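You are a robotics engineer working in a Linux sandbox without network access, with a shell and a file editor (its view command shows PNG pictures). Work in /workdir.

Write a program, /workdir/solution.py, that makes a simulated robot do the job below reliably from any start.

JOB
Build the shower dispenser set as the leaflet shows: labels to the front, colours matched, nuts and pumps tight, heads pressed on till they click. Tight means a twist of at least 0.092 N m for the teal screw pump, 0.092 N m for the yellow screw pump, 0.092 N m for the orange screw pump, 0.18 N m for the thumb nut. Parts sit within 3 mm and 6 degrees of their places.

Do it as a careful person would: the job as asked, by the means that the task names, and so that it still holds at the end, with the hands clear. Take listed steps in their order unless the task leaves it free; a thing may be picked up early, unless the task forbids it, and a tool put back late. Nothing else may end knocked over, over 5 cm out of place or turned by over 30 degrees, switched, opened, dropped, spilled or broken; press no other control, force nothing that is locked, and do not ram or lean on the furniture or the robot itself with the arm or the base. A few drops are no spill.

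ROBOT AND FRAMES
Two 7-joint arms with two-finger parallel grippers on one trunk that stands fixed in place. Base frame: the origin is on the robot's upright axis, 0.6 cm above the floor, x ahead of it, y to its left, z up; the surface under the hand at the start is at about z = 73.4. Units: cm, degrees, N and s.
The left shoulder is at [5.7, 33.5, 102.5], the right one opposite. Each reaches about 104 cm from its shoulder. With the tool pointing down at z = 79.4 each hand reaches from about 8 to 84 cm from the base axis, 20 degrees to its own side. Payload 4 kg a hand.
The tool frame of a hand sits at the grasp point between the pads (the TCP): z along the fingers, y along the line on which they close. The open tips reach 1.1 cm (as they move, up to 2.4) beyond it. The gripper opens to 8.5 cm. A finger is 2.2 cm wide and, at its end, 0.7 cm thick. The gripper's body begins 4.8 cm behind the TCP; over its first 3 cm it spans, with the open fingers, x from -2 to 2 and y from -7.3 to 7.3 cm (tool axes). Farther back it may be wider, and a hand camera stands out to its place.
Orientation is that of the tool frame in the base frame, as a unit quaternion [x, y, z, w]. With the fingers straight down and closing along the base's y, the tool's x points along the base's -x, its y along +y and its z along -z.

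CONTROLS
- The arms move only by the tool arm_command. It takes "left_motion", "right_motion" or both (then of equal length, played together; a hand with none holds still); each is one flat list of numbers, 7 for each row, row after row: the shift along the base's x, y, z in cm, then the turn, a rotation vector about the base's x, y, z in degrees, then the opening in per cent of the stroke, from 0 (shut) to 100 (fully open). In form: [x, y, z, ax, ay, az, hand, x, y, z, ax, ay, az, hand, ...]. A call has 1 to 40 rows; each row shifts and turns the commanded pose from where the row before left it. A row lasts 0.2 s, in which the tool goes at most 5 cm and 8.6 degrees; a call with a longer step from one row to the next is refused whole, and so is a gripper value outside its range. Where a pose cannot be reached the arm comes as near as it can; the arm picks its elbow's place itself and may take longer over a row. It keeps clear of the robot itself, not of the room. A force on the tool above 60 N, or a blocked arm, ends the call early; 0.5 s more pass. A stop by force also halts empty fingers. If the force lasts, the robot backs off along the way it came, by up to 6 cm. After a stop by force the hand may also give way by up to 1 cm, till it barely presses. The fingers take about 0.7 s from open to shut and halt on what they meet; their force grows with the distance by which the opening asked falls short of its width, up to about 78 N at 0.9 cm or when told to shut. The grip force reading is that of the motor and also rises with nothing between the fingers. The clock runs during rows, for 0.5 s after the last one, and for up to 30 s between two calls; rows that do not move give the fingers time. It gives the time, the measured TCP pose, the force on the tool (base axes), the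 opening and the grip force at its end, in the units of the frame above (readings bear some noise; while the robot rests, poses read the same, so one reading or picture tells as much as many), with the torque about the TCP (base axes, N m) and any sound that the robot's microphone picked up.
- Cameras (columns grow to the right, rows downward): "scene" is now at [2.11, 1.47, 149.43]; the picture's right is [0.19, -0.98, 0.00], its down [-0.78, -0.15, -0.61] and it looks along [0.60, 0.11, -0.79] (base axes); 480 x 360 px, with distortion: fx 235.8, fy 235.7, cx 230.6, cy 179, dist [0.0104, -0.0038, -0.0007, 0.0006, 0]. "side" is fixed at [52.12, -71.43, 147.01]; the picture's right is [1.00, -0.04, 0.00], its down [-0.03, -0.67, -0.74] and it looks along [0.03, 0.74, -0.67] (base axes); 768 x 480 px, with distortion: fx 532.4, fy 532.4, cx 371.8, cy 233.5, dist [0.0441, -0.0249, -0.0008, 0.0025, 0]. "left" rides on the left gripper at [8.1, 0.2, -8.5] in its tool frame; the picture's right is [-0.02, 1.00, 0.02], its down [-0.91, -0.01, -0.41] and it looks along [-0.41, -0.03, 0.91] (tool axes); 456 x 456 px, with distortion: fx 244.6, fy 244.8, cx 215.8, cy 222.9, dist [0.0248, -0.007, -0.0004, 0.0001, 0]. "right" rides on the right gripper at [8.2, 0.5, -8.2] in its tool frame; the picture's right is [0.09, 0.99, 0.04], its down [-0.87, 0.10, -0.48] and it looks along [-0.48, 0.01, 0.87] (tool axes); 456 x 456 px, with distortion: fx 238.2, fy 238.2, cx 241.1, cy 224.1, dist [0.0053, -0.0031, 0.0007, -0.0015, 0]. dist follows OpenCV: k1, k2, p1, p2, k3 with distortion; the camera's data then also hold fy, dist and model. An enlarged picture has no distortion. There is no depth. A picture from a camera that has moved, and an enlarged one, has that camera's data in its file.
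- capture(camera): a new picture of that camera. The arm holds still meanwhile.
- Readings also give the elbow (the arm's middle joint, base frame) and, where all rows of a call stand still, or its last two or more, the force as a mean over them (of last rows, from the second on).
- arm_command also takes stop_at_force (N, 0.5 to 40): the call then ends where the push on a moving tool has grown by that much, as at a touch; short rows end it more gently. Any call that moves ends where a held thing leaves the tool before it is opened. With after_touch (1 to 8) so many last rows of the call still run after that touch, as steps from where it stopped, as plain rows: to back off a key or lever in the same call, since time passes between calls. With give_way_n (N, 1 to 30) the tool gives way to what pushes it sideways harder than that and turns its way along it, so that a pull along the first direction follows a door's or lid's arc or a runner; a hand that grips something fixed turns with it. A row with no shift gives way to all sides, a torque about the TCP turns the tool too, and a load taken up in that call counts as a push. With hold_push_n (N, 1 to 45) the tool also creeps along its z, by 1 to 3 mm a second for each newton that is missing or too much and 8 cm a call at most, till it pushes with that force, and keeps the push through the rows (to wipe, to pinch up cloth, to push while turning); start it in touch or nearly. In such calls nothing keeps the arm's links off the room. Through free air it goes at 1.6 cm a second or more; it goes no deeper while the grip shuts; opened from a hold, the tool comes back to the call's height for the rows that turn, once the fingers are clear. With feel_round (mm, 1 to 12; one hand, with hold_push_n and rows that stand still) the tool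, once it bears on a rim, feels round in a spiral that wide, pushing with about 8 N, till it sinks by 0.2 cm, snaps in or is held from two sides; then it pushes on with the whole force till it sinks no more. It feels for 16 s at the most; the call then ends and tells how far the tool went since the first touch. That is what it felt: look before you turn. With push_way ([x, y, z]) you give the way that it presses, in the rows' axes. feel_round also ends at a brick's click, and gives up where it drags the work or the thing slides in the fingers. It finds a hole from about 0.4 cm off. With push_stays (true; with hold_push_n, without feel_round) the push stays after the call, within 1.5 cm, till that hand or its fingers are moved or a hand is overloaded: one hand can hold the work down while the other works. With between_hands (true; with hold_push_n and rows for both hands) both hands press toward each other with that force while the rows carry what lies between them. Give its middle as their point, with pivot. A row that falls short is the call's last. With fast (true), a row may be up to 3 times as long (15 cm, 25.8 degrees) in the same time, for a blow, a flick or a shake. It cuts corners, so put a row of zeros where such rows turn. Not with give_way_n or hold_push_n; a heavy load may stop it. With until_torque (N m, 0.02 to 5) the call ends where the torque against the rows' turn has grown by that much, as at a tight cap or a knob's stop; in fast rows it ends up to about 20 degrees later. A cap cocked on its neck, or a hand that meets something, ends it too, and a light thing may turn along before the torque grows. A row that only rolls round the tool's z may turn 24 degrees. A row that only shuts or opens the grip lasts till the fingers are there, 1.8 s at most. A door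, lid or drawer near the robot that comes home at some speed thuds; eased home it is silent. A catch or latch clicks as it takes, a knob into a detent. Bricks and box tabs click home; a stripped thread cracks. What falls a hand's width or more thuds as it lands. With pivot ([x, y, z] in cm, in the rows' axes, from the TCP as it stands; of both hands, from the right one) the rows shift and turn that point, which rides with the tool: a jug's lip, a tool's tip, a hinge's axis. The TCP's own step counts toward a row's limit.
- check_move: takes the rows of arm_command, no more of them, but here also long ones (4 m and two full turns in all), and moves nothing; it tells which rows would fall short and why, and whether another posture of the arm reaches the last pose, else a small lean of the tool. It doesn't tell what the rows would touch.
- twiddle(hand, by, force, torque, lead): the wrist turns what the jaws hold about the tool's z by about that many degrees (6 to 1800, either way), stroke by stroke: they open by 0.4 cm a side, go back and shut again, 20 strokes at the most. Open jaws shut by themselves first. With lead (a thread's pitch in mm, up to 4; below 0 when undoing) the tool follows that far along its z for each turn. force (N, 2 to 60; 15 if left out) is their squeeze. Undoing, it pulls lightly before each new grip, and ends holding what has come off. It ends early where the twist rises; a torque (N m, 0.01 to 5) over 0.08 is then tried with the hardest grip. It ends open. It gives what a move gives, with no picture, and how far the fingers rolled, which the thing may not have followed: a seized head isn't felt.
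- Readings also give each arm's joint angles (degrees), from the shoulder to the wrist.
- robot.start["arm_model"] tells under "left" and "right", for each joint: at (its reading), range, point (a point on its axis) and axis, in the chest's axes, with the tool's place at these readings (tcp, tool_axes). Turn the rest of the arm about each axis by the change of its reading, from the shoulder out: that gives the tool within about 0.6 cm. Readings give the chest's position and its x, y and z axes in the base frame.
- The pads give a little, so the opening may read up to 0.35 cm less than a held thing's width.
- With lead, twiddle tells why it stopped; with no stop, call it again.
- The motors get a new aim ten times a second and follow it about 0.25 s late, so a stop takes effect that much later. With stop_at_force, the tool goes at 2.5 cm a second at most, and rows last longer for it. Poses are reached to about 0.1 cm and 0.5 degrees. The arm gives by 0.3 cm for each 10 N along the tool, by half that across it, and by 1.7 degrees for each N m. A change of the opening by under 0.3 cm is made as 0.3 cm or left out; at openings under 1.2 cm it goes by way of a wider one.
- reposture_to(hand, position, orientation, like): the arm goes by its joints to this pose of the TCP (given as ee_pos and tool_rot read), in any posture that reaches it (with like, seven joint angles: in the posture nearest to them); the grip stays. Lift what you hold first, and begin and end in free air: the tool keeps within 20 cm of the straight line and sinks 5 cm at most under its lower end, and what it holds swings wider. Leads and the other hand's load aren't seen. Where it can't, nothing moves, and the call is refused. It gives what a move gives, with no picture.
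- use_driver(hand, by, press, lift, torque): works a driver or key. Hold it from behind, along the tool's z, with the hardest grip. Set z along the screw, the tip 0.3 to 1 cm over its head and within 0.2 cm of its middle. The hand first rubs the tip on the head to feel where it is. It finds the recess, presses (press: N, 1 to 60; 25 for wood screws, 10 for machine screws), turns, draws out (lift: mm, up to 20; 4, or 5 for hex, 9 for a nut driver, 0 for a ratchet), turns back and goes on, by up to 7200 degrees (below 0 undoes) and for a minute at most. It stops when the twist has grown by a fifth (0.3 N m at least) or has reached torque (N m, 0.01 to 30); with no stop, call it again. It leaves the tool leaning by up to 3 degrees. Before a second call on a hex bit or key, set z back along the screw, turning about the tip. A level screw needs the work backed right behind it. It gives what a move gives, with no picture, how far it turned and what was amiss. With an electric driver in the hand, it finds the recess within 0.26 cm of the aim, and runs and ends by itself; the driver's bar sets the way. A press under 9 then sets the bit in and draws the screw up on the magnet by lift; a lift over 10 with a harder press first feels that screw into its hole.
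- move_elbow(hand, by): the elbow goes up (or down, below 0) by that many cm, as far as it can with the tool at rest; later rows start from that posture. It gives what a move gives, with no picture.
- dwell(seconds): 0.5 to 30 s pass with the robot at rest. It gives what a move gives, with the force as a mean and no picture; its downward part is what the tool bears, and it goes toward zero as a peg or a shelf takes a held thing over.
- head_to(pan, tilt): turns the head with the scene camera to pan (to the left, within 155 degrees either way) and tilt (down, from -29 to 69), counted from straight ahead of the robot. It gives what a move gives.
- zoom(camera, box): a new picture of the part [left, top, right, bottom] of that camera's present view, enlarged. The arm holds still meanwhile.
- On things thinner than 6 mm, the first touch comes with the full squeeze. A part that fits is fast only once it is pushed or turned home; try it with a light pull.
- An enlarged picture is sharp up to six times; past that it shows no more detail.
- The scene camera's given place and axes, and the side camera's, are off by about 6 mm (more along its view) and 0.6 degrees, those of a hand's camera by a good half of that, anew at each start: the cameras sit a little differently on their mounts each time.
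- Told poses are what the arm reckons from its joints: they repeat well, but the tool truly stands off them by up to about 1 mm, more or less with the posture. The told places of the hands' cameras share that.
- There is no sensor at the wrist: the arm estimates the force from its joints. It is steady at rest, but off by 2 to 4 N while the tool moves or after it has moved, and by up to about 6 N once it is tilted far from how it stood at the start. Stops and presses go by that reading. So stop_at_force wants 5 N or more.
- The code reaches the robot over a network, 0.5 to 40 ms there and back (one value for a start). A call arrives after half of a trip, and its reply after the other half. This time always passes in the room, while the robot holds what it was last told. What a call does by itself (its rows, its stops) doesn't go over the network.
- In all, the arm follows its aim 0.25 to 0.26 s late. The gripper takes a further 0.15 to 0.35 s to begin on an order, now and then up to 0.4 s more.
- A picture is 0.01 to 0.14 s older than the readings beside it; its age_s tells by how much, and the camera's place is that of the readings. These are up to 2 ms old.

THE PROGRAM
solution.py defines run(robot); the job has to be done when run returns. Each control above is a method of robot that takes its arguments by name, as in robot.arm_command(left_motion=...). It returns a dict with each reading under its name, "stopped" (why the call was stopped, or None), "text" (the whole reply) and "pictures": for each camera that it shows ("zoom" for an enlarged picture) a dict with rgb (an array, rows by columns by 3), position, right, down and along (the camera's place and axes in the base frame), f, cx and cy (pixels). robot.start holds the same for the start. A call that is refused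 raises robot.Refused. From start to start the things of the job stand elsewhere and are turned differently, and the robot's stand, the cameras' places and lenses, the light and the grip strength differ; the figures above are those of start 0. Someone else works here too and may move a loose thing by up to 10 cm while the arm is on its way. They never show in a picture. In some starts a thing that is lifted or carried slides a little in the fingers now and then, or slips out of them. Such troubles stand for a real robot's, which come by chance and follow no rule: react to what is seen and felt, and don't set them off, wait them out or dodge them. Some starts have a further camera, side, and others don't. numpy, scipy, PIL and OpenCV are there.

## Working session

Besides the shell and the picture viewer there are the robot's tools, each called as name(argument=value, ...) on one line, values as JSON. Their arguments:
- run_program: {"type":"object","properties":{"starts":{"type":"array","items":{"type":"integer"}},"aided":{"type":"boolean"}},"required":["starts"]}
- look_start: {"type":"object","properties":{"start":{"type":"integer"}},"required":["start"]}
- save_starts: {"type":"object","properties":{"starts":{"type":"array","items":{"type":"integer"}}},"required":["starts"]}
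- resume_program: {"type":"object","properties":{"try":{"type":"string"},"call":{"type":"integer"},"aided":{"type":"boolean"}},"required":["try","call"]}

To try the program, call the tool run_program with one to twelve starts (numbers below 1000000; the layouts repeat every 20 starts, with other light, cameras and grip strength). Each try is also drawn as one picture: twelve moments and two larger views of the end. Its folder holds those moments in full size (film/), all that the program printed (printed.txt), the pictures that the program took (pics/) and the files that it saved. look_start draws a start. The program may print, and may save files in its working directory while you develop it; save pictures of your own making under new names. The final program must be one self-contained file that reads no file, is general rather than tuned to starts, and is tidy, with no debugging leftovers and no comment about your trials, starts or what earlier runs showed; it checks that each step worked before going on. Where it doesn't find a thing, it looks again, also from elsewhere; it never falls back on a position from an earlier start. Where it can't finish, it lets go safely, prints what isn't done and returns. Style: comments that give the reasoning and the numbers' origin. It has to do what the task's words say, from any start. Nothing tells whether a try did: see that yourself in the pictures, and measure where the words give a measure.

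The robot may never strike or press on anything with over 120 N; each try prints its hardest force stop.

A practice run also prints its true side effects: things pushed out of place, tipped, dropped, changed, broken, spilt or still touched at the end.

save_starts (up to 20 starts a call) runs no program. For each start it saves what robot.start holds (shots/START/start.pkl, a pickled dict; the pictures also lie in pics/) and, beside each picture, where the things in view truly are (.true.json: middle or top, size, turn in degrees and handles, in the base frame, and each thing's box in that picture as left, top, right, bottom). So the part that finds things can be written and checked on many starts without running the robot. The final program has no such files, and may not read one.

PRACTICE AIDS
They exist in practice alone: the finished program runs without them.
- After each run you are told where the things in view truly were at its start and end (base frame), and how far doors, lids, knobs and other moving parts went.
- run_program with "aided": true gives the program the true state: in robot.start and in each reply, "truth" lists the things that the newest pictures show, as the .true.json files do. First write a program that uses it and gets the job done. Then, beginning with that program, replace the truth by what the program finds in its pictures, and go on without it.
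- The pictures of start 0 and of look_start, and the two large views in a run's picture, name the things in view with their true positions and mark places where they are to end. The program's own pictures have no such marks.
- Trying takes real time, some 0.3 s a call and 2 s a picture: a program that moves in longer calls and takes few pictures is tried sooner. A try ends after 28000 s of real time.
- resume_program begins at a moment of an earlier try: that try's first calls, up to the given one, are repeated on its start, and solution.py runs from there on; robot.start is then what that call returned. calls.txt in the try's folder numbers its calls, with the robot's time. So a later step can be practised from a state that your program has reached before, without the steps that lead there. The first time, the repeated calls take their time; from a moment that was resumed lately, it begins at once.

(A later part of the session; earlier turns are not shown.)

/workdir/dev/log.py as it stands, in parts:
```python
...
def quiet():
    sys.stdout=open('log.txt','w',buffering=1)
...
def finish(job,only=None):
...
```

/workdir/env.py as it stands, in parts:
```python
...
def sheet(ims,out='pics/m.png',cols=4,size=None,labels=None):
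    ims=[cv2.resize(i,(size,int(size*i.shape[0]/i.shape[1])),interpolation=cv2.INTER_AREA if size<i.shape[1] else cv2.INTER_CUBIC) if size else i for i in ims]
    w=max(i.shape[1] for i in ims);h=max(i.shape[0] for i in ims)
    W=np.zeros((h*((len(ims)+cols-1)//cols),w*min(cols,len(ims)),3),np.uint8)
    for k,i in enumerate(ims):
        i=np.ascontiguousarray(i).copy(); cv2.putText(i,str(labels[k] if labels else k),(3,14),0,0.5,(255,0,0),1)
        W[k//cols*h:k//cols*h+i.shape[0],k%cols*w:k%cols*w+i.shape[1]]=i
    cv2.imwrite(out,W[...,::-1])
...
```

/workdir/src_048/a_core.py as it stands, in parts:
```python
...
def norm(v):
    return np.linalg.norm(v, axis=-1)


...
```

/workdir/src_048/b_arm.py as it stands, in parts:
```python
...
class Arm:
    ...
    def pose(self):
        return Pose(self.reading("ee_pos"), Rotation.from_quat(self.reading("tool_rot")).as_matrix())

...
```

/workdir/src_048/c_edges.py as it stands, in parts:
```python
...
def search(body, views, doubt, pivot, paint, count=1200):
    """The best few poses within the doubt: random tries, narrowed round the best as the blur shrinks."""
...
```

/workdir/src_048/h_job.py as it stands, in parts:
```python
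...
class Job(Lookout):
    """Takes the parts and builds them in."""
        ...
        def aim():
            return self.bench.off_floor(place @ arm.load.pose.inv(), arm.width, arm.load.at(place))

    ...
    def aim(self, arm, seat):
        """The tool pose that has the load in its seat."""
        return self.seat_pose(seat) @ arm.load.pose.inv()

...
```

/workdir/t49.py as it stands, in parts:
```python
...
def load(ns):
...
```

```bash
cd /workdir; ls runs/050_start239 | head; sed -n '1000,1012p' runs/050_start239/calls.txt; grep -vc "s arm_command$\|s zoom$" runs/050_start239/calls.txt; grep -v "s arm_command$\|s zoom$" runs/050_start239/calls.txt | head -40; echo; grep -v "s arm_command$\|s zoom$" runs/050_start252/calls.txt | head -40; cat dev/log.py
```

```text
calls.txt
film
film.png
pics
printed.txt
solution.py
1000 1527.8 s arm_command
1001 1528.5 s arm_command
1002 1530.0 s arm_command
1003 1535.8 s arm_command
1004 1535.8 s zoom
1005 1536.1 s zoom
1006 1536.1 s zoom
1007 1538.5 s arm_command
1008 1539.2 s arm_command
1009 1542.0 s arm_command
1010 1542.0 s zoom
1011 1543.0 s arm_command
1012 1543.8 s arm_command
32
9 14.2 s head_to
19 35.1 s reposture_to
1029 1563.0 s head_to
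1148 1726.0 s head_to
1194 1859.5 s reposture_to
1283 2126.2 s head_to
1303 2184.8 s reposture_to
1330 2263.5 s reposture_to
1411 2425.0 s head_to
1494 2678.4 s reposture_to
1525 2769.0 s reposture_to
1549 2841.7 s head_to
1637 3123.0 s reposture_to
1656 3189.8 s head_to
1711 3374.8 s reposture_to
1747 3501.1 s reposture_to
1756 3530.7 s reposture_to
1806 3653.6 s head_to
1880 3784.9 s head_to
1963 4026.8 s reposture_to
1994 4118.0 s reposture_to
2018 4192.0 s head_to
2100 4438.7 s reposture_to
2131 4528.4 s reposture_to
2155 4601.3 s head_to
2261 4928.3 s reposture_to
2285 4999.9 s head_to
2367 5258.3 s reposture_to
2398 5346.8 s reposture_to
2422 5418.2 s head_to
2505 5649.7 s reposture_to
2536 5737.8 s reposture_to

9 14.1 s head_to
1091 1703.0 s head_to
1145 1781.4 s head_to
1197 1873.4 s head_to
1252 1961.9 s head_to
1308 2042.1 s head_to
1421 2208.8 s head_to
1452 2261.5 s head_to
1483 2314.8 s head_to
1514 2369.3 s head_to
1545 2422.4 s head_to
1576 2475.7 s head_to
1619 2575.6 s head_to
1650 2628.5 s head_to
1681 2682.9 s head_to
1712 2736.2 s head_to
1743 2790.3 s head_to

np.set_printoptions(precision=2,suppress=True,linewidth=200)
import sys, traceback
_align=align; _N=[0]; _CALLS=[0]
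def _draw(v,*bs):
    k=2 if v.rgb.shape[1]<700 else 1
    im=cv2.resize((255*(v.rgb/255.)**0.75).astype(np.uint8),None,fx=k,fy=k,interpolation=cv2.INTER_CUBIC)
    for b in bs:
        if b is None: continue
        _,pix,_,w=b.trace(v)
        for p in pix[w>0]: cv2.circle(im,tuple(int(x) for x in np.round(((p+.5)*k-.5)*16)),10*k,(255,0,0),-1,cv2.LINE_AA,4)
    return im
def align(body,views,doubt,pivot=None,paint=None):
    t=time.process_time(); b,q=_align(body,views,doubt,pivot,paint)
    who=sys._getframe(1).f_code.co_name
    if views[0].tool is None or who=='rated': return b,q
    _N[0]+=1
    print('   fit%03d %s q=%.2f'%(_N[0],who,q),'d',step_between(body.pose,b.pose),'at',b.pose.p,'yaw %.1f size %.3f %.1fs'%(b.pose.yaw,b.size,time.process_time()-t))
    cv2.imwrite('fit%03d.jpg'%_N[0],np.hstack([_draw(v,b) for v in views[:4]])[...,::-1])
    return b,q
_adj=adjust_cameras
def adjust_cameras(body,cams):
    b,c=_adj(body,cams); print('adjust z %.2f size %.4f'%(b.pose.p[2],b.size),[turn_of(x.R) for x in c]); return b,c
_call=Link.call
VERBOSE=[False]; QUIET=[False]
def _logged(self,name,**a):
    r=_call(self,name,**a); _CALLS[0]+=1
    if name not in('zoom','capture'):
        odd=[l for l in r['text'].split('\n') if not l.startswith(('t:','left_','right_','chest','head pan','left joints allow','right joints allow'))]
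        side=a.get('hand') or ('left' if 'left_motion' in a else 'right')
        if (odd and not (QUIET[0] and 'torque' in odd[0] and len(odd)==1)) or VERBOSE[0]: print('   #%d t=%.0f %s'%(_CALLS[0],r.get('t',0),name),{k:v for k,v in a.items() if 'motion' not in k},side[0],r.get(side+'_ee_pos'),'F',r.get(side+'_contact_force'),'M',r.get(side+'_moment'),'w',r.get(side+'_grip_width'),r.get(side+'_gripper_force'),' | '.join(odd).replace("the force on the tool changed by as much as was asked; the commanded pose now lies on the row's line, as far along as the tool got",'force'))
    return r
Link.call=_logged
def spy(cls,name,after):
    f=getattr(cls,name)
    def g(self,*a,**k):
        r=f(self,*a,**k); after(self,r,*a); return r
    setattr(cls,name,g)
def pp(p): return '%s yaw %.0f tilt %.0f'%(p.p,p.yaw,p.tilt)
_V={}
spy(Lookout,'overview',lambda s,r:(_V.update(over=r),pickle.dump(dumpv(r),open('lastover.pkl','wb'))))
def _survey(s,r):
    _N[0]+=1; v=_V['over']
    cv2.imwrite('fit%03d.jpg'%_N[0],_draw(v,*s.bench.bodies())[...,::-1]); pickle.dump(dumpv(v),open('over%03d.pkl'%_N[0],'wb'))
    print('survey fit%03d'%_N[0],s.order,'missing',[t.name for t in s.bench.things if t.body is None],'doubtful',[t.name for t in s.doubtful])
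spy(Lookout,'survey',_survey)
_unw=Arm.unwind
def _u(s,h):
    a=s.reading('joint angles'); _unw(s,h); print('UNWIND',s.side,a,s.reading('joint angles'))
Arm.unwind=_u
spy(Lookout,'locate_lying',lambda s,r,t,views,fallen,*a:print('%s(%d) %.2f'%(t.name,fallen,best_of(r)[1]),end='; '))
spy(Lookout,'recognise',lambda s,r,*a:print('best %.2f'%r[1],end='; '))
spy(Lookout,'tell_colours',lambda s,r,views:_V.update(views=views))
def _inspect(s,r,part,region,seat):
    r=r[0]
    if not any(s.viewpoints(np.r_[region.mean(0)[:2],s.bench.table],[22])): return
    _N[0]+=1; cv2.imwrite('fit%03d.jpg'%_N[0],np.hstack([_draw(v,r) for v in _V['views']])[...,::-1])
    pickle.dump(([dumpv(v) for v in _V['views']],part.name,region,state(s)),open('insp%03d.pkl'%_N[0],'wb'))
    print('inspect fit%03d'%_N[0],part.name,r and pp(r.pose))
spy(Lookout,'inspect',_inspect)
spy(Bench,'route',lambda s,r,arm,end:arm.load and print('   route',[tuple(int(x) for x in p.p-[0,0,s.table]) for p in [arm.pose]+r]))
spy(Lookout,'label_votes',lambda s,r,part,v:print('   votes',r,[round(float(f),2) for _,_,f in s.faces_shown(part.body,v.pose.p,v.shows)]))
spy(Bench,'plan_move',lambda s,g,part,goals,*a:print('plan',part.name,g.arm.side,'cost %.1f w %.1f lean %.0f'%(g.cost,g.width,180-g.tool.tilt),'' if g.goal in goals else 'RELAY','to',pp(g.goal)))
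spy(Bench,'plan_screwing',lambda s,r,part,proud,a:print('screw',r[0].arm.side,r[1],'lean %.0f'%(180-r[0].tool.tilt),'proud %.2f'%proud,'brace %.0f/%.0f,%.0f'%(norm(r[2].way[2].p-r[0].tool.p),180-r[2].way[2].tilt,np.degrees(np.arcsin((r[2].way[1].p-r[2].way[2].p)[2]/0.7)))))
_th=Job.turn_home
def _turn_home(s,part,grasp,*a):
    arm=grasp.arm; sw,gr=arm.swivel,arm.grip; tot=[0]; p0=part.body(part.kind.holds[0].point); ax=grasp.tool.inv()(p0)
    def yaws():
        T=s.link.now.get('truth') or []
        return ''.join('<%.0f>'%t['yaw'] for t in T if 'stand' in t['name'] or (('nut' in t['name'] or 'screw' in t['name']) and norm(np.array(t['centre'][:2])-part.body.pose.p[:2])<1))
    def swivel(axis,angle,*b,**k):
        r=sw(axis,angle,*b,**k); tot[0]-=r*(angle<0)
        if angle<0: print('%s%.0f'%('%.0f:'%-r if r<-18 else '',100*arm.twist),end=' ')
        return r
    def grip(w):
        t=arm.twist; r=gr(w)
        if w>grasp.width: print('| total %.0f e%.2f'%(tot[0],norm((arm.pose(ax)-p0)[:2])),end='')
        else: print(' tw' if w else ' H',end=' ')
        return r
    arm.swivel,arm.grip=swivel,grip; QUIET[0]=True
    try: _th(s,part,grasp,*a)
    finally: del arm.swivel,arm.grip; QUIET[0]=False
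Job.turn_home=_turn_home
spy(Job,'nip_up',lambda s,r,*a:print(' NIP %.2f'%r))
spy(Job,'lower',lambda s,r,arm,k,seat:print('   lower',r,step_between(s.aim(arm,seat),arm.pose),arm.reading('contact_force')))
spy(Job,'press_on',lambda s,r,arm,part,seat:print("   press",r,part.fast,step_between(s.aim(arm,seat),arm.pose),arm.reading('contact_force')))
spy(Job,'sits',lambda s,r,part,place,*a:a or print('check',part.name,r,pp(s.seat_pose(Pose(place)).inv()@part.body.pose)))
def state(job):
    b=job.bench; f=lambda x:None if x is None else (x.pose.p,x.pose.R,x.size)
    return dict(top=b.top,table=b.table,stand=f(b.stand),order=job.order,things={p.name:(f(p.body),p.fast) for p in b.things},doubtful=[t.name for t in job.doubtful],last=job.last_seen,
      arms=[(a.correction.p,a.correction.R,a.told_mount.p,a.told_mount.R,a.opening,f(a.load),a.source and (a.source.p,a.source.R)) for a in job.arms],calls=_CALLS[0],
      now={k:v for k,v in job.link.now.items() if k!='pictures'})
def save(job,tag):
    pickle.dump(state(job),open(f'state_{tag}.pkl','wb'))
    print('== saved',tag,'call',_CALLS[0],'t',job.link.now['t'])
def restore(robot,path,d=None):
    import os
    d=d or pickle.load(open(path,'rb')); now=dict(robot.start)
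    robot.start.update(pickle.load(open(os.path.dirname(path)+'/start.pkl','rb'))); job=Job(robot); job.link.now.update(d['now']); job.link.now.update({k:v for k,v in now.items() if k!='pictures'})
    g=lambda sh,x:None if x is None else Body(sh,Pose(x[0],x[1]),x[2])
    b=job.bench; b.table=d['table']; b.top=d['top']; job.order=d['order']; job.last_seen=d['last']; shape=STAND.shape
    for name,place in job.steps():
        if name not in d['things']: shape=shape.holding(job.things[name].kind.shape,np.array(place)); b.things.remove(job.things[name])
    b.stand=g(shape,d['stand']); job.doubtful={job.things[n] for n in d['doubtful']}
    d['things'].setdefault('rest',(None,0))
    for p in b.things: p.body=g(p.kind.shape,d['things'][p.name][0]); p.fast=bool(d['things'][p.name][1])
    left=[job.things[n] for n,_ in job.steps() if n in d['things']]
    for a,x in zip(job.arms,d['arms']):
        a.correction=Pose(x[0],x[1]); a.told_mount=Pose(x[2],x[3]); a.opening=x[4]; a.load=None if x[5] is None else g(left[0].kind.shape,x[5]); a.source=x[6] and Pose(*x[6])
    _CALLS[0]=d['calls']
    return job
def quiet():
    sys.stdout=open('log.txt','w',buffering=1)
def say(*a):
    print(*a); print(*a,file=sys.__stderr__)
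_inst=Job.install; _SB=[]
def _install(self,part,place):
    try: _inst(self,part,place)
    except Setback as e:
        _SB.append(f'{part.name}: {e}'); print('SETBACK',''.join(traceback.format_tb(e.__traceback__)[-3:]).replace('\n',' ')[:600])
        if isinstance(e,Slip): self.last_seen=e.place
        save(self,'sb%d'%len(_SB)); raise
    save(self,part.name.replace(' ','_'))
Job.install=_install
def finish(job,only=None):
    t0=time.time(); pickle.dump({k:v for k,v in job.link.robot.start.items()},open('start.pkl','wb'))
    try:
        if job.order is None: job.get_ready(); save(job,'ready')
        for name,place in job.steps():
            if job.things[name] in job.bench.things:
                job.persist(job.things[name],place)
                if name==only: break
        for a in job.arms: job.park(a)
        say('DONE',_SB,'%.0fs'%(time.time()-t0))
    except Exception as e:
        print(traceback.format_exc()); say('FAILED',repr(e),_SB)
```

```bash
cd /workdir && cat > pn.py <<'E'
# picture numbers of the zoom calls in a range of calls
import sys,glob,json
def picmap(d):
    calls=[l.split() for l in open(d+'/calls.txt')]
    z=[int(c[0]) for c in calls if c[3]=='zoom']
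    fs=sorted(glob.glob(d+'/pics/*zoom.png'),key=lambda f:int(f.split('/')[-1].split('_')[0]))
    return dict(zip(z,fs)),len(z),len(fs)
if __name__=='__main__':
    from env import *
    d='runs/'+sys.argv[1]; m,a,b=picmap(d); print(a,b)
    sel=[c for c in m if int(sys.argv[2])<=c<=int(sys.argv[3]) and json.load(open(m[c][:-3]+'json'))['position'][2]<140]
    print([(c,m[c].split('/')[-1][:-9]) for c in sel])
    sheet([pic(m[c])['rgb'] for c in sel],cols=6,size=260,labels=sel)
E
python pn.py 050_start239 1125 1185; cat > dev/x10.py <<'E'
def run(robot):
    quiet(); press=Job.press_on
    def loud(s,arm,part,seat):
        VERBOSE[0]=True; print('PRESS',arm.side,'reach %.1f'%norm((arm.pose.p-arm.shoulder)[:2]),'lean %.0f'%(180-arm.pose.tilt),'aim',s.aim(arm,seat).p)
        try: return press(s,arm,part,seat)
        finally: VERBOSE[0]=False
    Job.press_on=loud
    ins=Job.install
    def few(s,*a):
        if sum('head' in x for x in _SB)>=4: raise RuntimeError('enough')
        return ins(s,*a)
    Job.install=few
    finish(Job(robot))
E
./mk x10
```

```text
816 816
[(1125, '1184'), (1126, '1185'), (1127, '1186'), (1130, '1189'), (1157, '1216'), (1159, '1219'), (1161, '1221'), (1163, '1223'), (1165, '1225'), (1167, '1227'), (1169, '1229'), (1171, '1231'), (1173, '1233'), (1175, '1235'), (1177, '1237'), (1179, '1239'), (1182, '1242'), (1184, '1244')]
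```

View /workdir/pics/m.png

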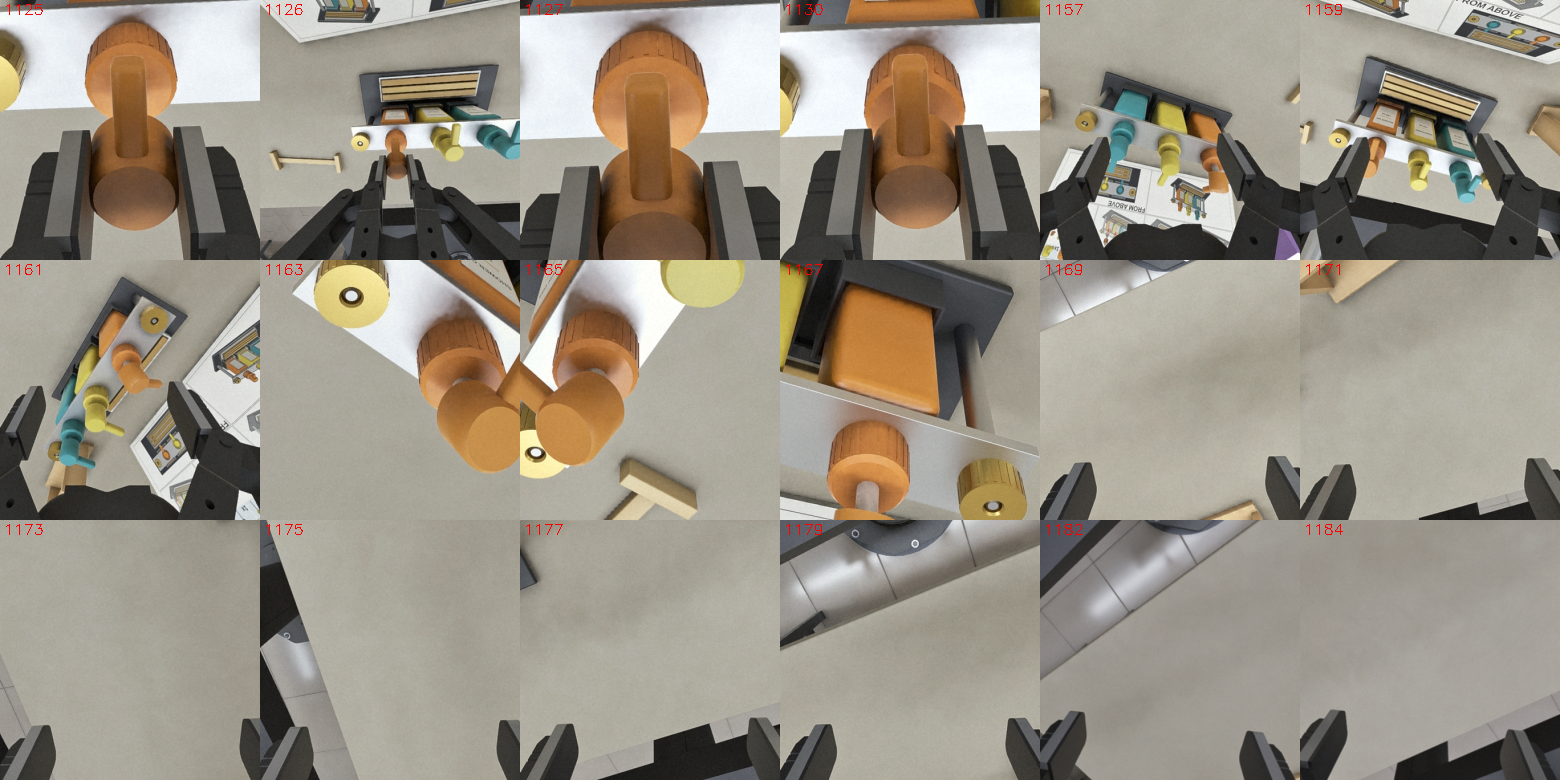

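run_program(starts=[239,252,237], aided=true)

```text
start 239: the program ran to its end; ended at 2720 s after 1508 calls; force stops 0; side effects: none; picture: runs/051_start239/film.png
truly, at the start (base frame, cm): dispenser stand middle [59.2, 13.7, 79.9], turned 87.0 degrees; shampoo refill flask middle [44.3, 26.4, 79.6], turned 97.0 degrees; conditioner refill flask middle [61.8, 37.4, 79.6], turned 104.0 degrees; shower gel refill flask middle [73.5, 44.7, 79.6], turned -162.0 degrees; lock bar middle [46.0, 44.6, 75.5], turned -108.0 degrees; drip dish middle [37.8, 6.4, 74.6], turned -108.0 degrees; bamboo drip grid middle [34.1, 27.5, 74.6], turned 75.0 degrees; thumb nut middle [40.5, -6.4, 74.5], turned -104.0 degrees; thumb nut middle [35.9, -15.7, 74.5], turned -93.0 degrees; teal screw pump middle [64.2, -18.7, 81.5], turned 26.0 degrees; yellow screw pump middle [65.0, -25.1, 81.5], turned 5.0 degrees; orange screw pump middle [63.4, -12.2, 81.5], turned -83.0 degrees; teal pump head middle [46.1, -20.9, 74.8], turned -123.0 degrees; yellow pump head middle [50.0, -12.2, 74.8], turned -112.0 degrees; orange pump head middle [41.2, -14.6, 74.8], turned -63.0 degrees; pump rack middle [64.2, -18.7, 79.0], turned -83.0 degrees
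truly, at the end (base frame, cm): dispenser stand middle [59.3, 13.7, 79.9], turned 87.0 degrees; shampoo refill flask middle [56.0, 7.4, 80.6], turned 88.0 degrees; conditioner refill flask middle [56.4, 13.9, 80.6], turned 87.0 degrees; shower gel refill flask middle [56.6, 20.4, 80.6], turned 87.0 degrees; lock bar middle [56.4, 13.8, 84.6], turned 87.0 degrees; drip dish middle [62.4, 13.5, 75.6], turned -93.0 degrees; bamboo drip grid middle [62.4, 13.6, 76.0], turned 87.0 degrees; thumb nut middle [56.9, 25.4, 85.4], turned -103.0 degrees; thumb nut middle [55.7, 2.2, 85.4], turned -89.0 degrees; teal screw pump middle [56.0, 7.4, 82.2], turned 69.0 degrees; yellow screw pump middle [56.4, 13.9, 82.2], turned -132.0 degrees; orange screw pump middle [56.6, 20.4, 82.2], turned 49.0 degrees; teal pump head middle [57.2, 7.3, 88.4], turned 87.0 degrees; yellow pump head middle [57.5, 13.8, 88.4], turned 86.0 degrees; orange pump head middle [57.9, 20.5, 88.4], turned 95.0 degrees; leaflet middle [82.7, 16.2, 86.9], turned -88.0 degrees
FAILED RuntimeError('enough') ['drip dish: it is no longer where it was', 'orange flask: it slipped out of the fingers', 'teal head: it has not clicked', 'orange head: it has not clicked', 'orange head: it is nowhere to be seen', 'orange head: it is nowhere to be seen']

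start 252: the program ran to its end; ended at 894 s after 333 calls; force stops 0; side effects: none; picture: runs/051_start252/film.png
truly, at the start (base frame, cm): dispenser stand middle [61.6, 7.6, 80.1], turned -93.0 degrees; shampoo refill flask middle [56.3, 48.4, 79.8], turned 157.0 degrees; conditioner refill flask middle [67.7, 29.6, 79.8], turned 5.0 degrees; shower gel refill flask middle [41.3, 20.1, 79.8], turned -172.0 degrees; lock bar middle [48.2, 39.5, 76.2], turned 108.0 degrees; drip dish middle [43.8, 5.6, 75.2], turned -123.0 degrees; bamboo drip grid middle [38.3, -17.5, 75.2], turned 97.0 degrees; thumb nut middle [45.0, -13.4, 75.1], turned -105.0 degrees; thumb nut middle [56.1, -20.7, 75.1], turned 162.0 degrees; teal screw pump middle [68.3, -20.0, 81.6], turned 52.0 degrees; yellow screw pump middle [69.6, -14.2, 81.6], turned -88.0 degrees; orange screw pump middle [67.0, -25.9, 81.6], turned 90.0 degrees; teal pump head middle [44.0, -9.1, 75.5], turned -61.0 degrees; yellow pump head middle [54.6, -25.3, 75.5], turned -93.0 degrees; orange pump head middle [45.6, -23.8, 75.5], turned 142.0 degrees; pump rack middle [68.3, -20.0, 79.3], turned -103.0 degrees
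truly, at the end (base frame, cm): dispenser stand middle [61.7, 7.5, 80.1], turned -93.0 degrees; shampoo refill flask middle [56.3, 48.4, 79.8], turned 157.0 degrees; conditioner refill flask middle [67.7, 29.6, 79.8], turned 5.0 degrees; shower gel refill flask middle [41.3, 20.1, 79.8], turned -172.0 degrees; lock bar middle [48.2, 39.5, 76.2], turned 108.0 degrees; drip dish middle [58.9, 7.8, 76.2], turned 87.0 degrees; bamboo drip grid middle [58.9, 7.7, 76.5], turned 86.0 degrees; thumb nut middle [45.0, -13.4, 75.1], turned -105.0 degrees; thumb nut middle [56.1, -20.7, 75.1], turned 162.0 degrees; teal screw pump middle [68.3, -20.0, 81.6], turned 52.0 degrees; yellow screw pump middle [69.6, -14.2, 81.6], turned -88.0 degrees; orange screw pump middle [67.0, -25.9, 81.6], turned 90.0 degrees; teal pump head middle [44.0, -9.1, 75.5], turned -61.0 degrees; yellow pump head middle [54.6, -25.3, 75.5], turned -93.0 degrees; orange pump head middle [45.6, -23.8, 75.5], turned 142.0 degrees; pump rack middle [68.3, -20.0, 79.3], turned -103.0 degrees
FAILED Setback('the bamboo grid could not be fitted') ['bamboo grid: it slipped out of the fingers', 'bamboo grid: it does not sit right', 'bamboo grid: neither arm can take it there', 'bamboo grid: neither arm can take it there', 'bamboo grid: neither arm can take it there', 'bamboo grid: neither arm can take it there', 'bamboo grid: neither arm can take it there', 'bamboo grid: neither arm can take it there', 'bamboo grid: neither arm can take it there', 'bamboo grid: neither arm can take it there', 'bamboo grid: neither arm can take it there', 'bamboo grid: neither arm can take it there']

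start 237: the program ran to its end; ended at 1860 s after 1223 calls; force stops 0; side effects: none; picture: runs/051_start237/film.png
truly, at the start (base frame, cm): dispenser stand middle [61.5, 3.5, 80.9], turned 179.0 degrees; shampoo refill flask middle [40.4, 30.2, 80.6], turned -17.0 degrees; conditioner refill flask middle [64.5, 26.7, 80.6], turned -116.0 degrees; shower gel refill flask middle [40.9, 40.7, 80.6], turned -147.0 degrees; lock bar middle [51.4, 43.6, 76.4], turned -74.0 degrees; drip dish middle [43.2, -4.2, 75.5], turned 98.0 degrees; bamboo drip grid middle [43.1, 19.3, 75.5], turned 158.0 degrees; thumb nut middle [47.9, -20.9, 75.4], turned -98.0 degrees; thumb nut middle [40.4, -24.3, 75.4], turned -65.0 degrees; teal screw pump middle [68.7, -24.3, 82.5], turned -38.0 degrees; yellow screw pump middle [70.7, -11.3, 82.5], turned 38.0 degrees; orange screw pump middle [69.7, -17.8, 82.5], turned 129.0 degrees; teal pump head middle [56.7, -13.6, 75.8], turned -82.0 degrees; yellow pump head middle [56.6, -28.6, 75.8], turned 78.0 degrees; orange pump head middle [57.8, -21.1, 75.8], turned -28.0 degrees; pump rack middle [69.7, -17.8, 80.0], turned -99.0 degrees
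truly, at the end (base frame, cm): dispenser stand middle [61.5, 3.5, 80.9], turned 179.0 degrees; shampoo refill flask middle [68.1, 0.5, 81.6], turned 178.0 degrees; conditioner refill flask middle [61.4, 0.6, 81.6], turned 179.0 degrees; shower gel refill flask middle [54.8, 0.6, 81.6], turned 179.0 degrees; lock bar middle [61.4, 0.6, 85.6], turned 179.0 degrees; drip dish middle [61.4, 6.7, 76.5], turned 179.0 degrees; bamboo drip grid middle [61.4, 6.6, 76.9], turned 179.0 degrees; thumb nut middle [73.2, 0.4, 86.5], turned -86.0 degrees; thumb nut middle [49.7, 0.7, 86.5], turned 6.0 degrees; teal screw pump middle [68.1, 0.5, 83.2], turned 69.0 degrees; yellow screw pump middle [61.4, 0.6, 83.2], turned 117.0 degrees; orange screw pump middle [54.8, 0.6, 83.2], turned -94.0 degrees; teal pump head middle [68.1, 1.7, 89.6], turned 180.0 degrees; yellow pump head middle [61.4, 1.8, 89.5], turned 179.0 degrees; orange pump head middle [54.8, 1.8, 89.5], turned -179.0 degrees; lock bar rest middle [51.6, 43.2, 75.5], turned -96.0 degrees
DONE ['yellow head: it has not clicked'] 2114s
```

```bash
cd /workdir; awk '/^PRESS/{p=1} p{print} /^   press/{p=0}' runs/051_start239/log.txt | sed 's/arm_command {} //; s/ M \[[^]]*\]//' | cut -c1-200; grep -n "SETBACK\|^check.*head\|inspect\|survey" runs/051_start239/log.txt | cut -c1-40,200-330 | tail -12
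```

```text
PRESS right reach 64.4 lean 0 aim [55.93  7.33 90.07]
   #1077 t=1748 arm_command {'stop_at_force': 5} r [55.95, 7.36, 90.85] F [0.5, -0.1, 1.7] w 2.2 35.1 stopped in row 10 (right hand): force
   fit137 see_load q=0.75 d [-0.01 -0.    0.01 -0.08  0.09 -0.08] at [-0.06  0.   -1.11] yaw -70.0 size 1.053 0.1s
   fit138 <genexpr> q=0.75 d [-0.01 -0.    0.01 -0.01  0.05 -0.01] at [-0.06  0.   -1.1 ] yaw -70.1 size 1.053 0.1s
   fit139 <genexpr> q=0.75 d [-0.01 -0.    0.01 -0.01  0.05 -0.01] at [-0.06  0.   -1.1 ] yaw -70.1 size 1.053 0.1s
   #1079 t=1749 r [55.93, 7.37, 90.8] F [0.6, -0.2, 5.5] w 2.2 34.8 
   #1080 t=1750 r [55.94, 7.35, 90.81] F [0.0, 0.1, 9.8] w 2.2 34.8 
   #1081 t=1750 r [55.96, 7.36, 90.78] F [-1.2, -0.5, 14.9] w 2.2 35.0 
   #1082 t=1751 r [55.96, 7.39, 90.65] F [-1.3, -0.8, 19.0] w 2.2 34.9 
   #1083 t=1752 r [55.93, 7.35, 90.52] F [-2.3, -0.5, 22.3] w 2.2 34.9 
   #1084 t=1753 r [55.96, 7.36, 90.47] F [-2.1, -0.8, 26.1] w 2.2 35.5 
   #1085 t=1753 r [55.98, 7.34, 90.15] F [-1.7, -2.1, 27.2] w 2.2 35.1 
   #1086 t=1754 r [55.99, 7.35, 90.1] F [-2.5, -2.6, 31.8] w 2.2 35.4 
   #1087 t=1755 r [55.95, 7.35, 89.3] F [-0.7, -0.8, 26.2] w 2.2 34.1 
   #1088 t=1756 r [55.96, 7.36, 89.3] F [-1.3, -0.9, 30.6] w 2.2 33.8 
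   #1089 t=1756 r [56.0, 7.34, 89.11] F [-1.6, -1.6, 33.7] w 2.2 34.1 
   #1090 t=1757 r [56.01, 7.35, 89.08] F [-3.4, -4.0, 43.7] w 2.2 34.0 
   #1091 t=1758 r [56.01, 7.36, 89.08] F [-3.7, -4.8, 49.1] w 2.2 33.7 
   #1092 t=1759 r [55.91, 7.31, 89.12] F [0.5, -1.0, 1.7] w 2.2 34.2 
   press True False [-0.01 -0.02 -0.94  0.12 -0.41  0.12] [ 0.5 -1.   1.7]
PRESS left reach 56.8 lean 4 aim [56.05  7.41 90.14]
   #1125 t=1819 arm_command {'stop_at_force': 5} l [56.1, 7.26, 90.47] F [-1.0, 1.2, 1.6] w 2.2 34.3 stopped in row 4 (left hand): force
   fit145 see_load q=0.73 d [ 0.01 -0.02  0.02 -0.29  0.07  0.01] at [-0.02 -0.   -1.17] yaw -70.0 size 1.053 0.1s
   fit146 <genexpr> q=0.73 d [-0.01 -0.    0.01 -0.15  0.06 -0.06] at [-0.03 -0.01 -1.16] yaw -70.0 size 1.053 0.1s
   fit147 <genexpr> q=0.73 d [-0.01 -0.    0.01 -0.15  0.06 -0.06] at [-0.03 -0.01 -1.16] yaw -70.0 size 1.053 0.1s
   #1127 t=1820 l [56.18, 7.38, 90.48] F [-2.3, 0.6, 7.1] w 2.2 34.7 
   #1128 t=1821 l [56.15, 7.36, 90.46] F [-3.3, 1.0, 13.6] w 2.2 35.2 
   #1129 t=1822 l [56.13, 7.36, 90.44] F [-3.6, 1.1, 18.9] w 2.2 35.0 
   #1130 t=1823 l [56.08, 7.36, 90.13] F [-1.9, 1.9, 21.1] w 2.2 35.0 heard: snap
   #1131 t=1824 l [56.14, 7.4, 90.18] F [-1.7, 0.4, 4.1] w 2.2 34.6 
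   press True True [ 0.08  0.    0.06  0.53  1.19 -0.32] [-1.7  0.4  4.1]
PRESS right reach 69.0 lean 1 aim [56.35 13.82 90.06]
   #1162 t=1869 arm_command {'stop_at_force': 5} r [56.38, 13.82, 90.84] F [0.2, 0.4, 1.7] w 2.2 34.5 stopped in row 10 (right hand): force
   fit157 see_load q=0.77 d [-0.03 -0.    0.02 -0.08  0.26 -0.16] at [-0.01  0.01 -1.09] yaw -70.5 size 1.053 0.1s
   fit158 <genexpr> q=0.78 d [-0.01 -0.    0.01 -0.09  0.09 -0.05] at [-0.02  0.   -1.08] yaw -70.5 size 1.053 0.1s
   fit159 <genexpr> q=0.78 d [-0.01 -0.    0.01 -0.09  0.09 -0.05] at [-0.02  0.   -1.08] yaw -70.5 size 1.053 0.1s
   #1164 t=1870 r [56.33, 13.85, 90.81] F [0.9, 0.6, 5.3] w 2.2 34.6 
   #1165 t=1870 r [56.39, 13.87, 90.81] F [-0.4, -0.5, 11.2] w 2.2 35.3 
   #1166 t=1871 r [56.32, 13.88, 90.66] F [0.0, -0.8, 12.3] w 2.2 35.1 
   #1167 t=1872 r [56.35, 13.88, 90.64] F [-0.9, -1.2, 16.9] w 2.2 34.5 
   #1168 t=1873 r [56.32, 13.88, 90.52] F [-0.9, -1.3, 20.0] w 2.2 34.9 
   #1169 t=1873 r [56.35, 13.87, 90.47] F [-2.1, -1.5, 24.8] w 2.2 34.6 
   #1170 t=1874 r [56.39, 13.82, 90.2] F [-2.4, -1.3, 25.8] w 2.2 35.1 
   #1171 t=1875 r [56.38, 13.85, 90.19] F [-2.6, -2.2, 30.0] w 2.2 35.1 
   #1172 t=1876 r [56.41, 13.83, 89.11] F [-3.1, -1.3, 31.6] w 2.2 34.4 heard: snap
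   #1173 t=1877 r [56.41, 13.85, 89.15] F [-0.8, 0.3, 2.9] w 2.2 33.9 
   press True True [ 0.08  0.02 -0.89 -0.23 -0.18 -0.05] [-0.8  0.3  2.9]
PRESS left reach 52.8 lean 0 aim [56.79 20.46 90.15]
   #1203 t=1923 arm_command {'stop_at_force': 5} l [56.78, 20.41, 90.93] F [-2.2, 0.4, 1.6] w 2.23 35.3 stopped in row 12 (left hand): force
   fit169 see_load q=0.68 d [-0.02 -0.    0.02 -0.1  -0.28  0.04] at [-0.   -0.   -1.18] yaw -89.6 size 1.053 0.1s
   fit170 <genexpr> q=0.71 d [-0.04 -0.    0.03 -0.06  0.29 -0.32] at [-0.04 -0.   -1.15] yaw -89.9 size 1.053 0.1s
   fit171 <genexpr> q=0.73 d [-0.04  0.01  0.04  0.17  0.36  0.31] at [-0.05  0.01 -1.14] yaw -89.3 size 1.053 0.1s
   #1205 t=1924 l [56.81, 20.44, 90.92] F [-2.9, -0.4, 7.2] w 2.23 35.2 
   #1206 t=1924 l [56.81, 20.43, 90.91] F [-3.0, 0.7, 13.8] w 2.23 34.9 
   #1207 t=1925 l [56.86, 20.46, 90.82] F [-3.1, 0.0, 18.9] w 2.23 35.7 
   #1208 t=1926 l [56.88, 20.42, 90.6] F [-1.0, 0.1, 20.2] w 2.23 35.4 
   #1209 t=1927 l [56.87, 20.44, 90.34] F [0.4, -0.3, 22.6] w 2.23 35.6 
   #1210 t=1927 l [56.82, 20.42, 90.24] F [1.0, 0.1, 25.5] w 2.23 34.9 
   #1211 t=1928 l [56.76, 20.47, 89.54] F [0.5, -0.7, 21.9] w 2.2 34.0 
   #1212 t=1929 l [56.78, 20.47, 89.53] F [-1.0, -0.2, 27.4] w 2.2 33.7 
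   #1213 t=1930 l [56.85, 20.46, 89.45] F [-1.5, -0.6, 31.8] w 2.2 33.5 
   #1214 t=1930 l [56.77, 20.44, 89.09] F [1.7, -0.9, 33.2] w 2.2 33.8 
   #1215 t=1931 l [56.8, 20.44, 89.08] F [-0.1, -0.8, 39.1] w 2.2 33.7 
   #1216 t=1932 l [56.81, 20.45, 89.07] F [-0.8, -1.0, 44.9] w 2.2 33.7 
   #1217 t=1933 l [56.93, 20.44, 89.14] F [-0.8, -0.6, 4.4] w 2.2 33.2 
   press True False [ 0.17 -0.03 -0.99  0.2   0.05  0.22] [-0.8 -0.6  4.4]
381:orange head(1) 0.30; best 0.30; insp
382:orange head(1) 0.11; best 0.11; insp
383:orange head(1) 0.03; best 0.20; insp
384:orange head(1) 0.00; best 0.06; insp
385:orange head(1) 0.04; best 0.00; insp
386:orange head(1) 0.06; best 0.06; insp
387:orange head(1) 0.00; best 0.07; insp
388:orange head(1) 0.10; best 0.10; insp
391:orange head(1) 0.11; best 0.11; insp
392:orange head(1) 0.00; best 0.00; insp
393:SETBACK   File "solution.py", line 2, self.seat_pose(Pose(place)))     ~~~~~~~~~^^^^^^^^^^^^^^^^^^^^^^^^^^^^^^^^^^^^^^^^^^^^^^^^^^^   File "solution.py", line 2029, in
397:orange head(0) 0.34; orange head(1) 
```

```bash
cd /workdir && awk '/saved drip_dish/{p=1} p{print}' runs/051_start252/log.txt | cut -c1-230 | head -62
```

```text
== saved drip_dish call 56 t 110.5
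plan bamboo grid left cost 0.5 w 3.3 lean 0  to [58.91  7.74 75.9 ] yaw 87 tilt 0
   fit014 look q=0.63 d [0.02 0.02 0.   0.   0.   0.03] at [ 38.27 -17.45  74.57] yaw 96.9 size 0.964 0.1s
   fit015 look q=0.54 d [ 0.02 -0.05  0.    0.    0.   -0.01] at [ 38.29 -17.5   74.57] yaw 96.9 size 0.964 0.1s
   route [(38, -17, 5), (38, -17, 7), (58, 7, 7), (58, 7, 6)]
   #71 t=130 arm_command {} l [57.2, 5.64, 82.2] F [0.0, -0.7, 1.2] M [-0.02, -0.07, 0.1] w 2.27 0.0 stopped in row 19 (left hand): the held thing left the tool; the commanded pose is now the measured one
SETBACK   File "solution.py", line 1728, in cruise     arm.move(*self.bench.route(arm, pose), step=ROW_CM if arm.load is None else 2.0)     ~~~~~~~~^^^^^^^^^^^^^^^^^^^^^^^^^^^^^^^^^^^^^^^^^^^^^^^^^^^^^^^^^^^^^^^^^^^^^^^^   File "s
== saved sb1 call 71 t 130.1
bamboo grid: it slipped out of the fingers
   fit016 refit_stand q=0.69 d [-0.52 -0.5   0.    0.    0.   -0.25] at [61.71  7.58 74.59] yaw -93.3 size 0.964 0.4s
bamboo grid(0) 0.69; bamboo grid(1) 0.69; survey fit017 ('teal', 'yellow', 'orange') missing [] doubtful ['yellow head', 'yellow pump', 'carton', 'orange flask', 'bamboo grid', 'yellow flask']
bamboo grid(1) 0.63; best 0.63; inspect fit018 bamboo grid [50.75  4.16 74.57] yaw 91 tilt 0
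plan bamboo grid left cost 0.5 w 3.3 lean 0  to [58.91  7.74 75.9 ] yaw 87 tilt 0
UNWIND left [ -1.   46.7 -74.2  90.8  45.7  78.  101.1] [-30.7  23.   11.7  64.8  -4.7  92.8  41.2]
   fit019 look q=0.58 d [0.   0.02 0.   0.   0.   0.09] at [50.76  4.18 74.57] yaw 91.1 size 0.964 0.1s
   fit020 look q=0.44 d [ 0.02 -0.04  0.    0.    0.    0.  ] at [50.77  4.14 74.57] yaw 91.1 size 0.964 0.1s
   route [(50, 4, 5), (50, 4, 7), (58, 7, 7), (58, 7, 6)]
   fit021 see_load q=0.47 d [-0.01 -0.01 -0.08 -0.36 -1.65  0.09] at [ 0.05 -0.01 -1.63] yaw -0.0 size 0.964 0.1s
   fit022 <genexpr> q=0.53 d [-0.03  0.01 -0.19  0.07  2.02  0.07] at [ 0.01 -0.   -1.82] yaw 0.0 size 0.964 0.1s
   fit023 <genexpr> q=0.43 d [-0.17  0.04 -0.5   0.51  7.3   0.43] at [-0.13  0.03 -2.13] yaw 0.4 size 0.964 0.1s
   fit024 see_stand q=0.66 d [ 0.02 -0.01  0.    0.    0.    0.  ] at [61.73  7.58 74.59] yaw -93.3 size 0.964 0.1s
   fit025 see_stand q=0.68 d [ 0.03 -0.01  0.    0.    0.   -0.11] at [61.73  7.58 74.59] yaw -93.4 size 0.964 0.2s
   lower True [-0.01 -0.03 -0.14  0.12  0.05 -0.2 ] [ 0.4 -0.7  0.4]
   fit026 refit_stand q=0.71 d [-0.01  0.    0.    0.    0.    0.01] at [61.72  7.58 74.59] yaw -93.2 size 0.964 0.3s
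   fit027 check q=0.68 d [-0.03  0.01 -0.3  -0.08 -0.28 -0.35] at [58.89  7.75 75.6 ] yaw 86.4 size 0.964 0.2s
check bamboo grid False [-0.01 -0.03 -0.3 ] yaw 180 tilt 0
   fit028 refit_stand q=0.70 d [-0.01 -0.    0.    0.    0.    0.02] at [61.7   7.57 74.59] yaw -93.2 size 0.964 0.3s
   fit029 check q=0.68 d [ 0.    0.02 -0.31 -0.27 -1.33 -0.33] at [58.91  7.75 75.59] yaw 86.4 size 0.964 0.3s
check bamboo grid False [-0.02  0.   -0.31] yaw 180 tilt 1
SETBACK   File "solution.py", line 2687, in _install     try: _inst(self,part,place)          ~~~~~^^^^^^^^^^^^^^^^^   File "solution.py", line 2474, in install     self.check(arm, part, place)     ~~~~~~~~~~^^^^^^^^^^^^^^^^^^   F
== saved sb2 call 131 t 254.2
bamboo grid: it does not sit right
   fit030 refit_stand q=0.70 d [-0.54 -0.51  0.    0.    0.   -0.17] at [61.74  7.58 74.59] yaw -93.3 size 0.964 0.4s
survey fit031 ('teal', 'yellow', 'orange') missing [] doubtful ['yellow head', 'yellow pump', 'carton', 'orange flask', 'bamboo grid', 'yellow flask']
bamboo grid(1) 0.69; best 0.69; inspect fit032 bamboo grid [58.9   7.79 75.53] yaw 86 tilt 0
SETBACK   File "solution.py", line 2231, in fetch     grasp = bench.plan_move(part, goals, True)   File "solution.py", line 2606, in g     r=f(self,*a,**k); after(self,r,*a); return r   File "solution.py", line 1609, in plan_move 
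== saved sb3 call 151 t 286.1
bamboo grid: neither arm can take it there
   fit033 refit_stand q=0.69 d [-0.56 -0.51  0.    0.    0.   -0.16] at [61.73  7.58 74.59] yaw -93.2 size 0.964 0.4s
survey fit034 ('teal', 'yellow', 'orange') missing [] doubtful ['yellow head', 'yellow pump', 'carton', 'orange flask', 'bamboo grid', 'yellow flask']
bamboo grid(1) 0.67; best 0.67; inspect fit035 bamboo grid [58.89  7.77 75.54] yaw 86 tilt 0
SETBACK   File "solution.py", line 2231, in fetch     grasp = bench.plan_move(part, goals, True)   File "solution.py", line 2606, in g     r=f(self,*a,**k); after(self,r,*a); return r   File "solution.py", line 1609, in plan_move 
== saved sb4 call 171 t 348.4
bamboo grid: neither arm can take it there
   fit036 refit_stand q=0.70 d [-0.57 -0.5   0.    0.    0.   -0.16] at [61.72  7.59 74.59] yaw -93.2 size 0.964 0.4s
survey fit037 ('teal', 'yellow', 'orange') missing [] doubtful ['yellow head', 'yellow pump', 'carton', 'orange flask', 'bamboo grid', 'yellow flask']
bamboo grid(1) 0.63; best 0.64; inspect fit038 bamboo grid [58.9   7.74 75.6 ] yaw -94 tilt 1
SETBACK   File "solution.py", line 2231, in fetch     grasp = bench.plan_move(part, goals, True)   File "solution.py", line 2606, in g     r=f(self,*a,**k); after(self,r,*a); return r   File "solution.py", line 1609, in plan_move 
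== saved sb5 call 191 t 408.1
bamboo grid: neither arm can take it there
   fit039 refit_stand q=0.70 d [-0.54 -0.5   0.    0.    0.   -0.19] at [61.74  7.59 74.59] yaw -93.3 size 0.964 0.4s
bamboo grid(0) 0.32; bamboo grid(1) 0.60; survey fit040 ('teal', 'yellow', 'orange') missing [] doubtful ['yellow head', 'yellow pump', 'carton', 'orange flask', 'bamboo grid', 'yellow flask']
bamboo grid(1) 0.49; best 0.55; inspect fit041 bamboo grid [58.86  7.76 75.58] yaw -94 tilt 1
SETBACK   File "solution.py", line 2231, in fetch     grasp = bench.plan_move(part, goals, True)   File "solution.py", line 2606, in g     r=f(self,*a,**k); after(self,r,*a); return r   File "solution.py", line 1609, in plan_move 
== saved sb6 call 211 t 484.5
bamboo grid: neither arm can take it there
   fit042 refit_stand q=0.69 d [-0.56 -0.48  0.    0.    0.   -0.17] at [61.73  7.61 74.59] yaw -93.3 size 0.964 0.3s
survey fit043 ('teal', 'yellow', 'orange') missing [] doubtful ['yellow head', 'yellow pump', 'carton', 'orange flask', 'bamboo grid', 'yellow flask']
bamboo grid(1) 0.62; best 0.63; inspect fit044 bamboo grid [58.91  7.77 75.57] yaw -94 tilt 0
SETBACK   File "solution.py", line 2231, in fetch     grasp = bench.plan_move(part, goals, True)   File "solution.py", line 2606, in g     r=f(self,*a,**k); after(self,r,*a); return r   File "solution.py", line 1609, in plan_move 
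== saved sb7 call 231 t 547.3
bamboo grid: neither arm can take it there
```

```bash
cd /workdir && awk '/def press_on/{p=1} /def screw/{p=0} p' src_before_press/h_job.py; cat > t52.py <<'E'
import glob,re,collections,numpy as np
np.set_printoptions(precision=2,suppress=True,linewidth=200)
D=collections.defaultdict(list)
for f in sorted(glob.glob('runs/0[3-9]*/log.txt')+glob.glob('runs/02[4-9]*/log.txt')):
    for l in open(f):
        m=re.search(r'check (.*) (True|False) \[(.*)\] yaw (\S+) tilt (\S+)',l)
        if m: D[m[1].split()[-1]].append([*map(float,m[3].split()),(float(m[4])+45)%90-45,float(m[5]),m[2]=='True']); 
        if m and m[2]=='False': print(f[5:-8],l.strip()[-70:])
for k,v in D.items():
    v=np.array(v); print(k,len(v),'z',np.percentile(v[:,2],[0,2,10,50,90,98,100]),'xy',np.percentile(np.hypot(v[:,0],v[:,1]),[50,90,98,100]),'yaw',np.percentile(v[:,3],[0,2,50,98,100]),'tilt',np.percentile(v[:,4],[50,98,100]))
E
python t52.py | tail -42
```

```text
    def press_on(self, arm, seat):
        """Press a head onto its stem. Returns whether it clicked."""
        arm.feel_to(self.aim(arm, seat), 0.1, 5)
        # Once it has clicked it turns only with the pump, so its spout has to point the right way first.
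        self.see_load(arm, HEAD)
        aim = self.aim(arm, seat)
        if angle_between(aim, arm.pose, 360) > 3 or norm((aim.p - arm.pose.p)[:2]) > 0.25:
            return False
        start, sent, clicked = arm.pose.p, np.zeros(3), False
        # A push fit takes up to 36 N, and the reading may be 6 N off. The arm gives by about 0.7 cm for each 10 N.
        while not clicked and arm.reading("contact_force")[2] < 44 and sent[2] > -6:
            shift = np.r_[aim.p[:2] - arm.pose.p[:2], -0.4]
            reply = arm.send([np.r_[shift, 0, 0, 0] / 2] * 2)
            sent, clicked = sent + shift, "snap" in reply.get("heard", "")
            if reply["stopped"]:
                return clicked
        arm.send([np.r_[arm.pose.p - start - sent, 0, 0, 0] / 5] * 5)       # ease off, so as not to spring on opening
        return clicked

024_start107 check bamboo grid False [-0.37 -0.02  0.3 ] yaw -180 tilt 2
024_start107 check bamboo grid False [-0.37 -0.01  0.31] yaw -180 tilt 2
044_start207 check second thumb nut False [0.01 0.2  0.43] yaw 60 tilt 3
044_start207 check second thumb nut False [0.01 0.2  0.43] yaw 60 tilt 3
051_start252 check bamboo grid False [-0.01 -0.03 -0.3 ] yaw 180 tilt 0
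051_start252 check bamboo grid False [-0.02  0.   -0.31] yaw 180 tilt 1
dish 46 z [-0.08 -0.05 -0.04 -0.01  0.06  0.11  0.13] xy [0.06 0.1  0.13 0.13] yaw [0. 0. 0. 0. 0.] tilt [0. 1. 1.]
grid 48 z [-0.31 -0.3  -0.08  0.07  0.14  0.3   0.31] xy [0.08 0.14 0.37 0.37] yaw [-1.   -1.    0.    0.06  1.  ] tilt [1.   2.06 3.  ]
flask 134 z [0.01 0.02 0.03 0.07 0.11 0.14 0.2 ] xy [0.05 0.1  0.13 0.21] yaw [-2. -1.  0.  1.  1.] tilt [0. 0. 1.]
bar 44 z [-0.08 -0.07 -0.05 -0.02  0.03  0.04  0.05] xy [0.06 0.09 0.11 0.12] yaw [0.   0.   0.   0.14 1.  ] tilt [0.   1.14 2.  ]
nut 93 z [-0.12 -0.06 -0.02  0.03  0.11  0.29  0.43] xy [0.04 0.09 0.16 0.2 ] yaw [-30. -30.   0.  30.  30.] tilt [1. 3. 5.]
pump 118 z [-0.16 -0.09 -0.03  0.02  0.07  0.1   0.13] xy [0.03 0.06 0.08 0.09] yaw [-30. -30.   0.  30.  30.] tilt [0. 1. 1.]
head 115 z [-0.04 -0.02  0.01  0.06  0.11  0.19  0.21] xy [0.03 0.06 0.08 0.1 ] yaw [-2. -1.  0.  1.  1.] tilt [1. 2. 3.]
```

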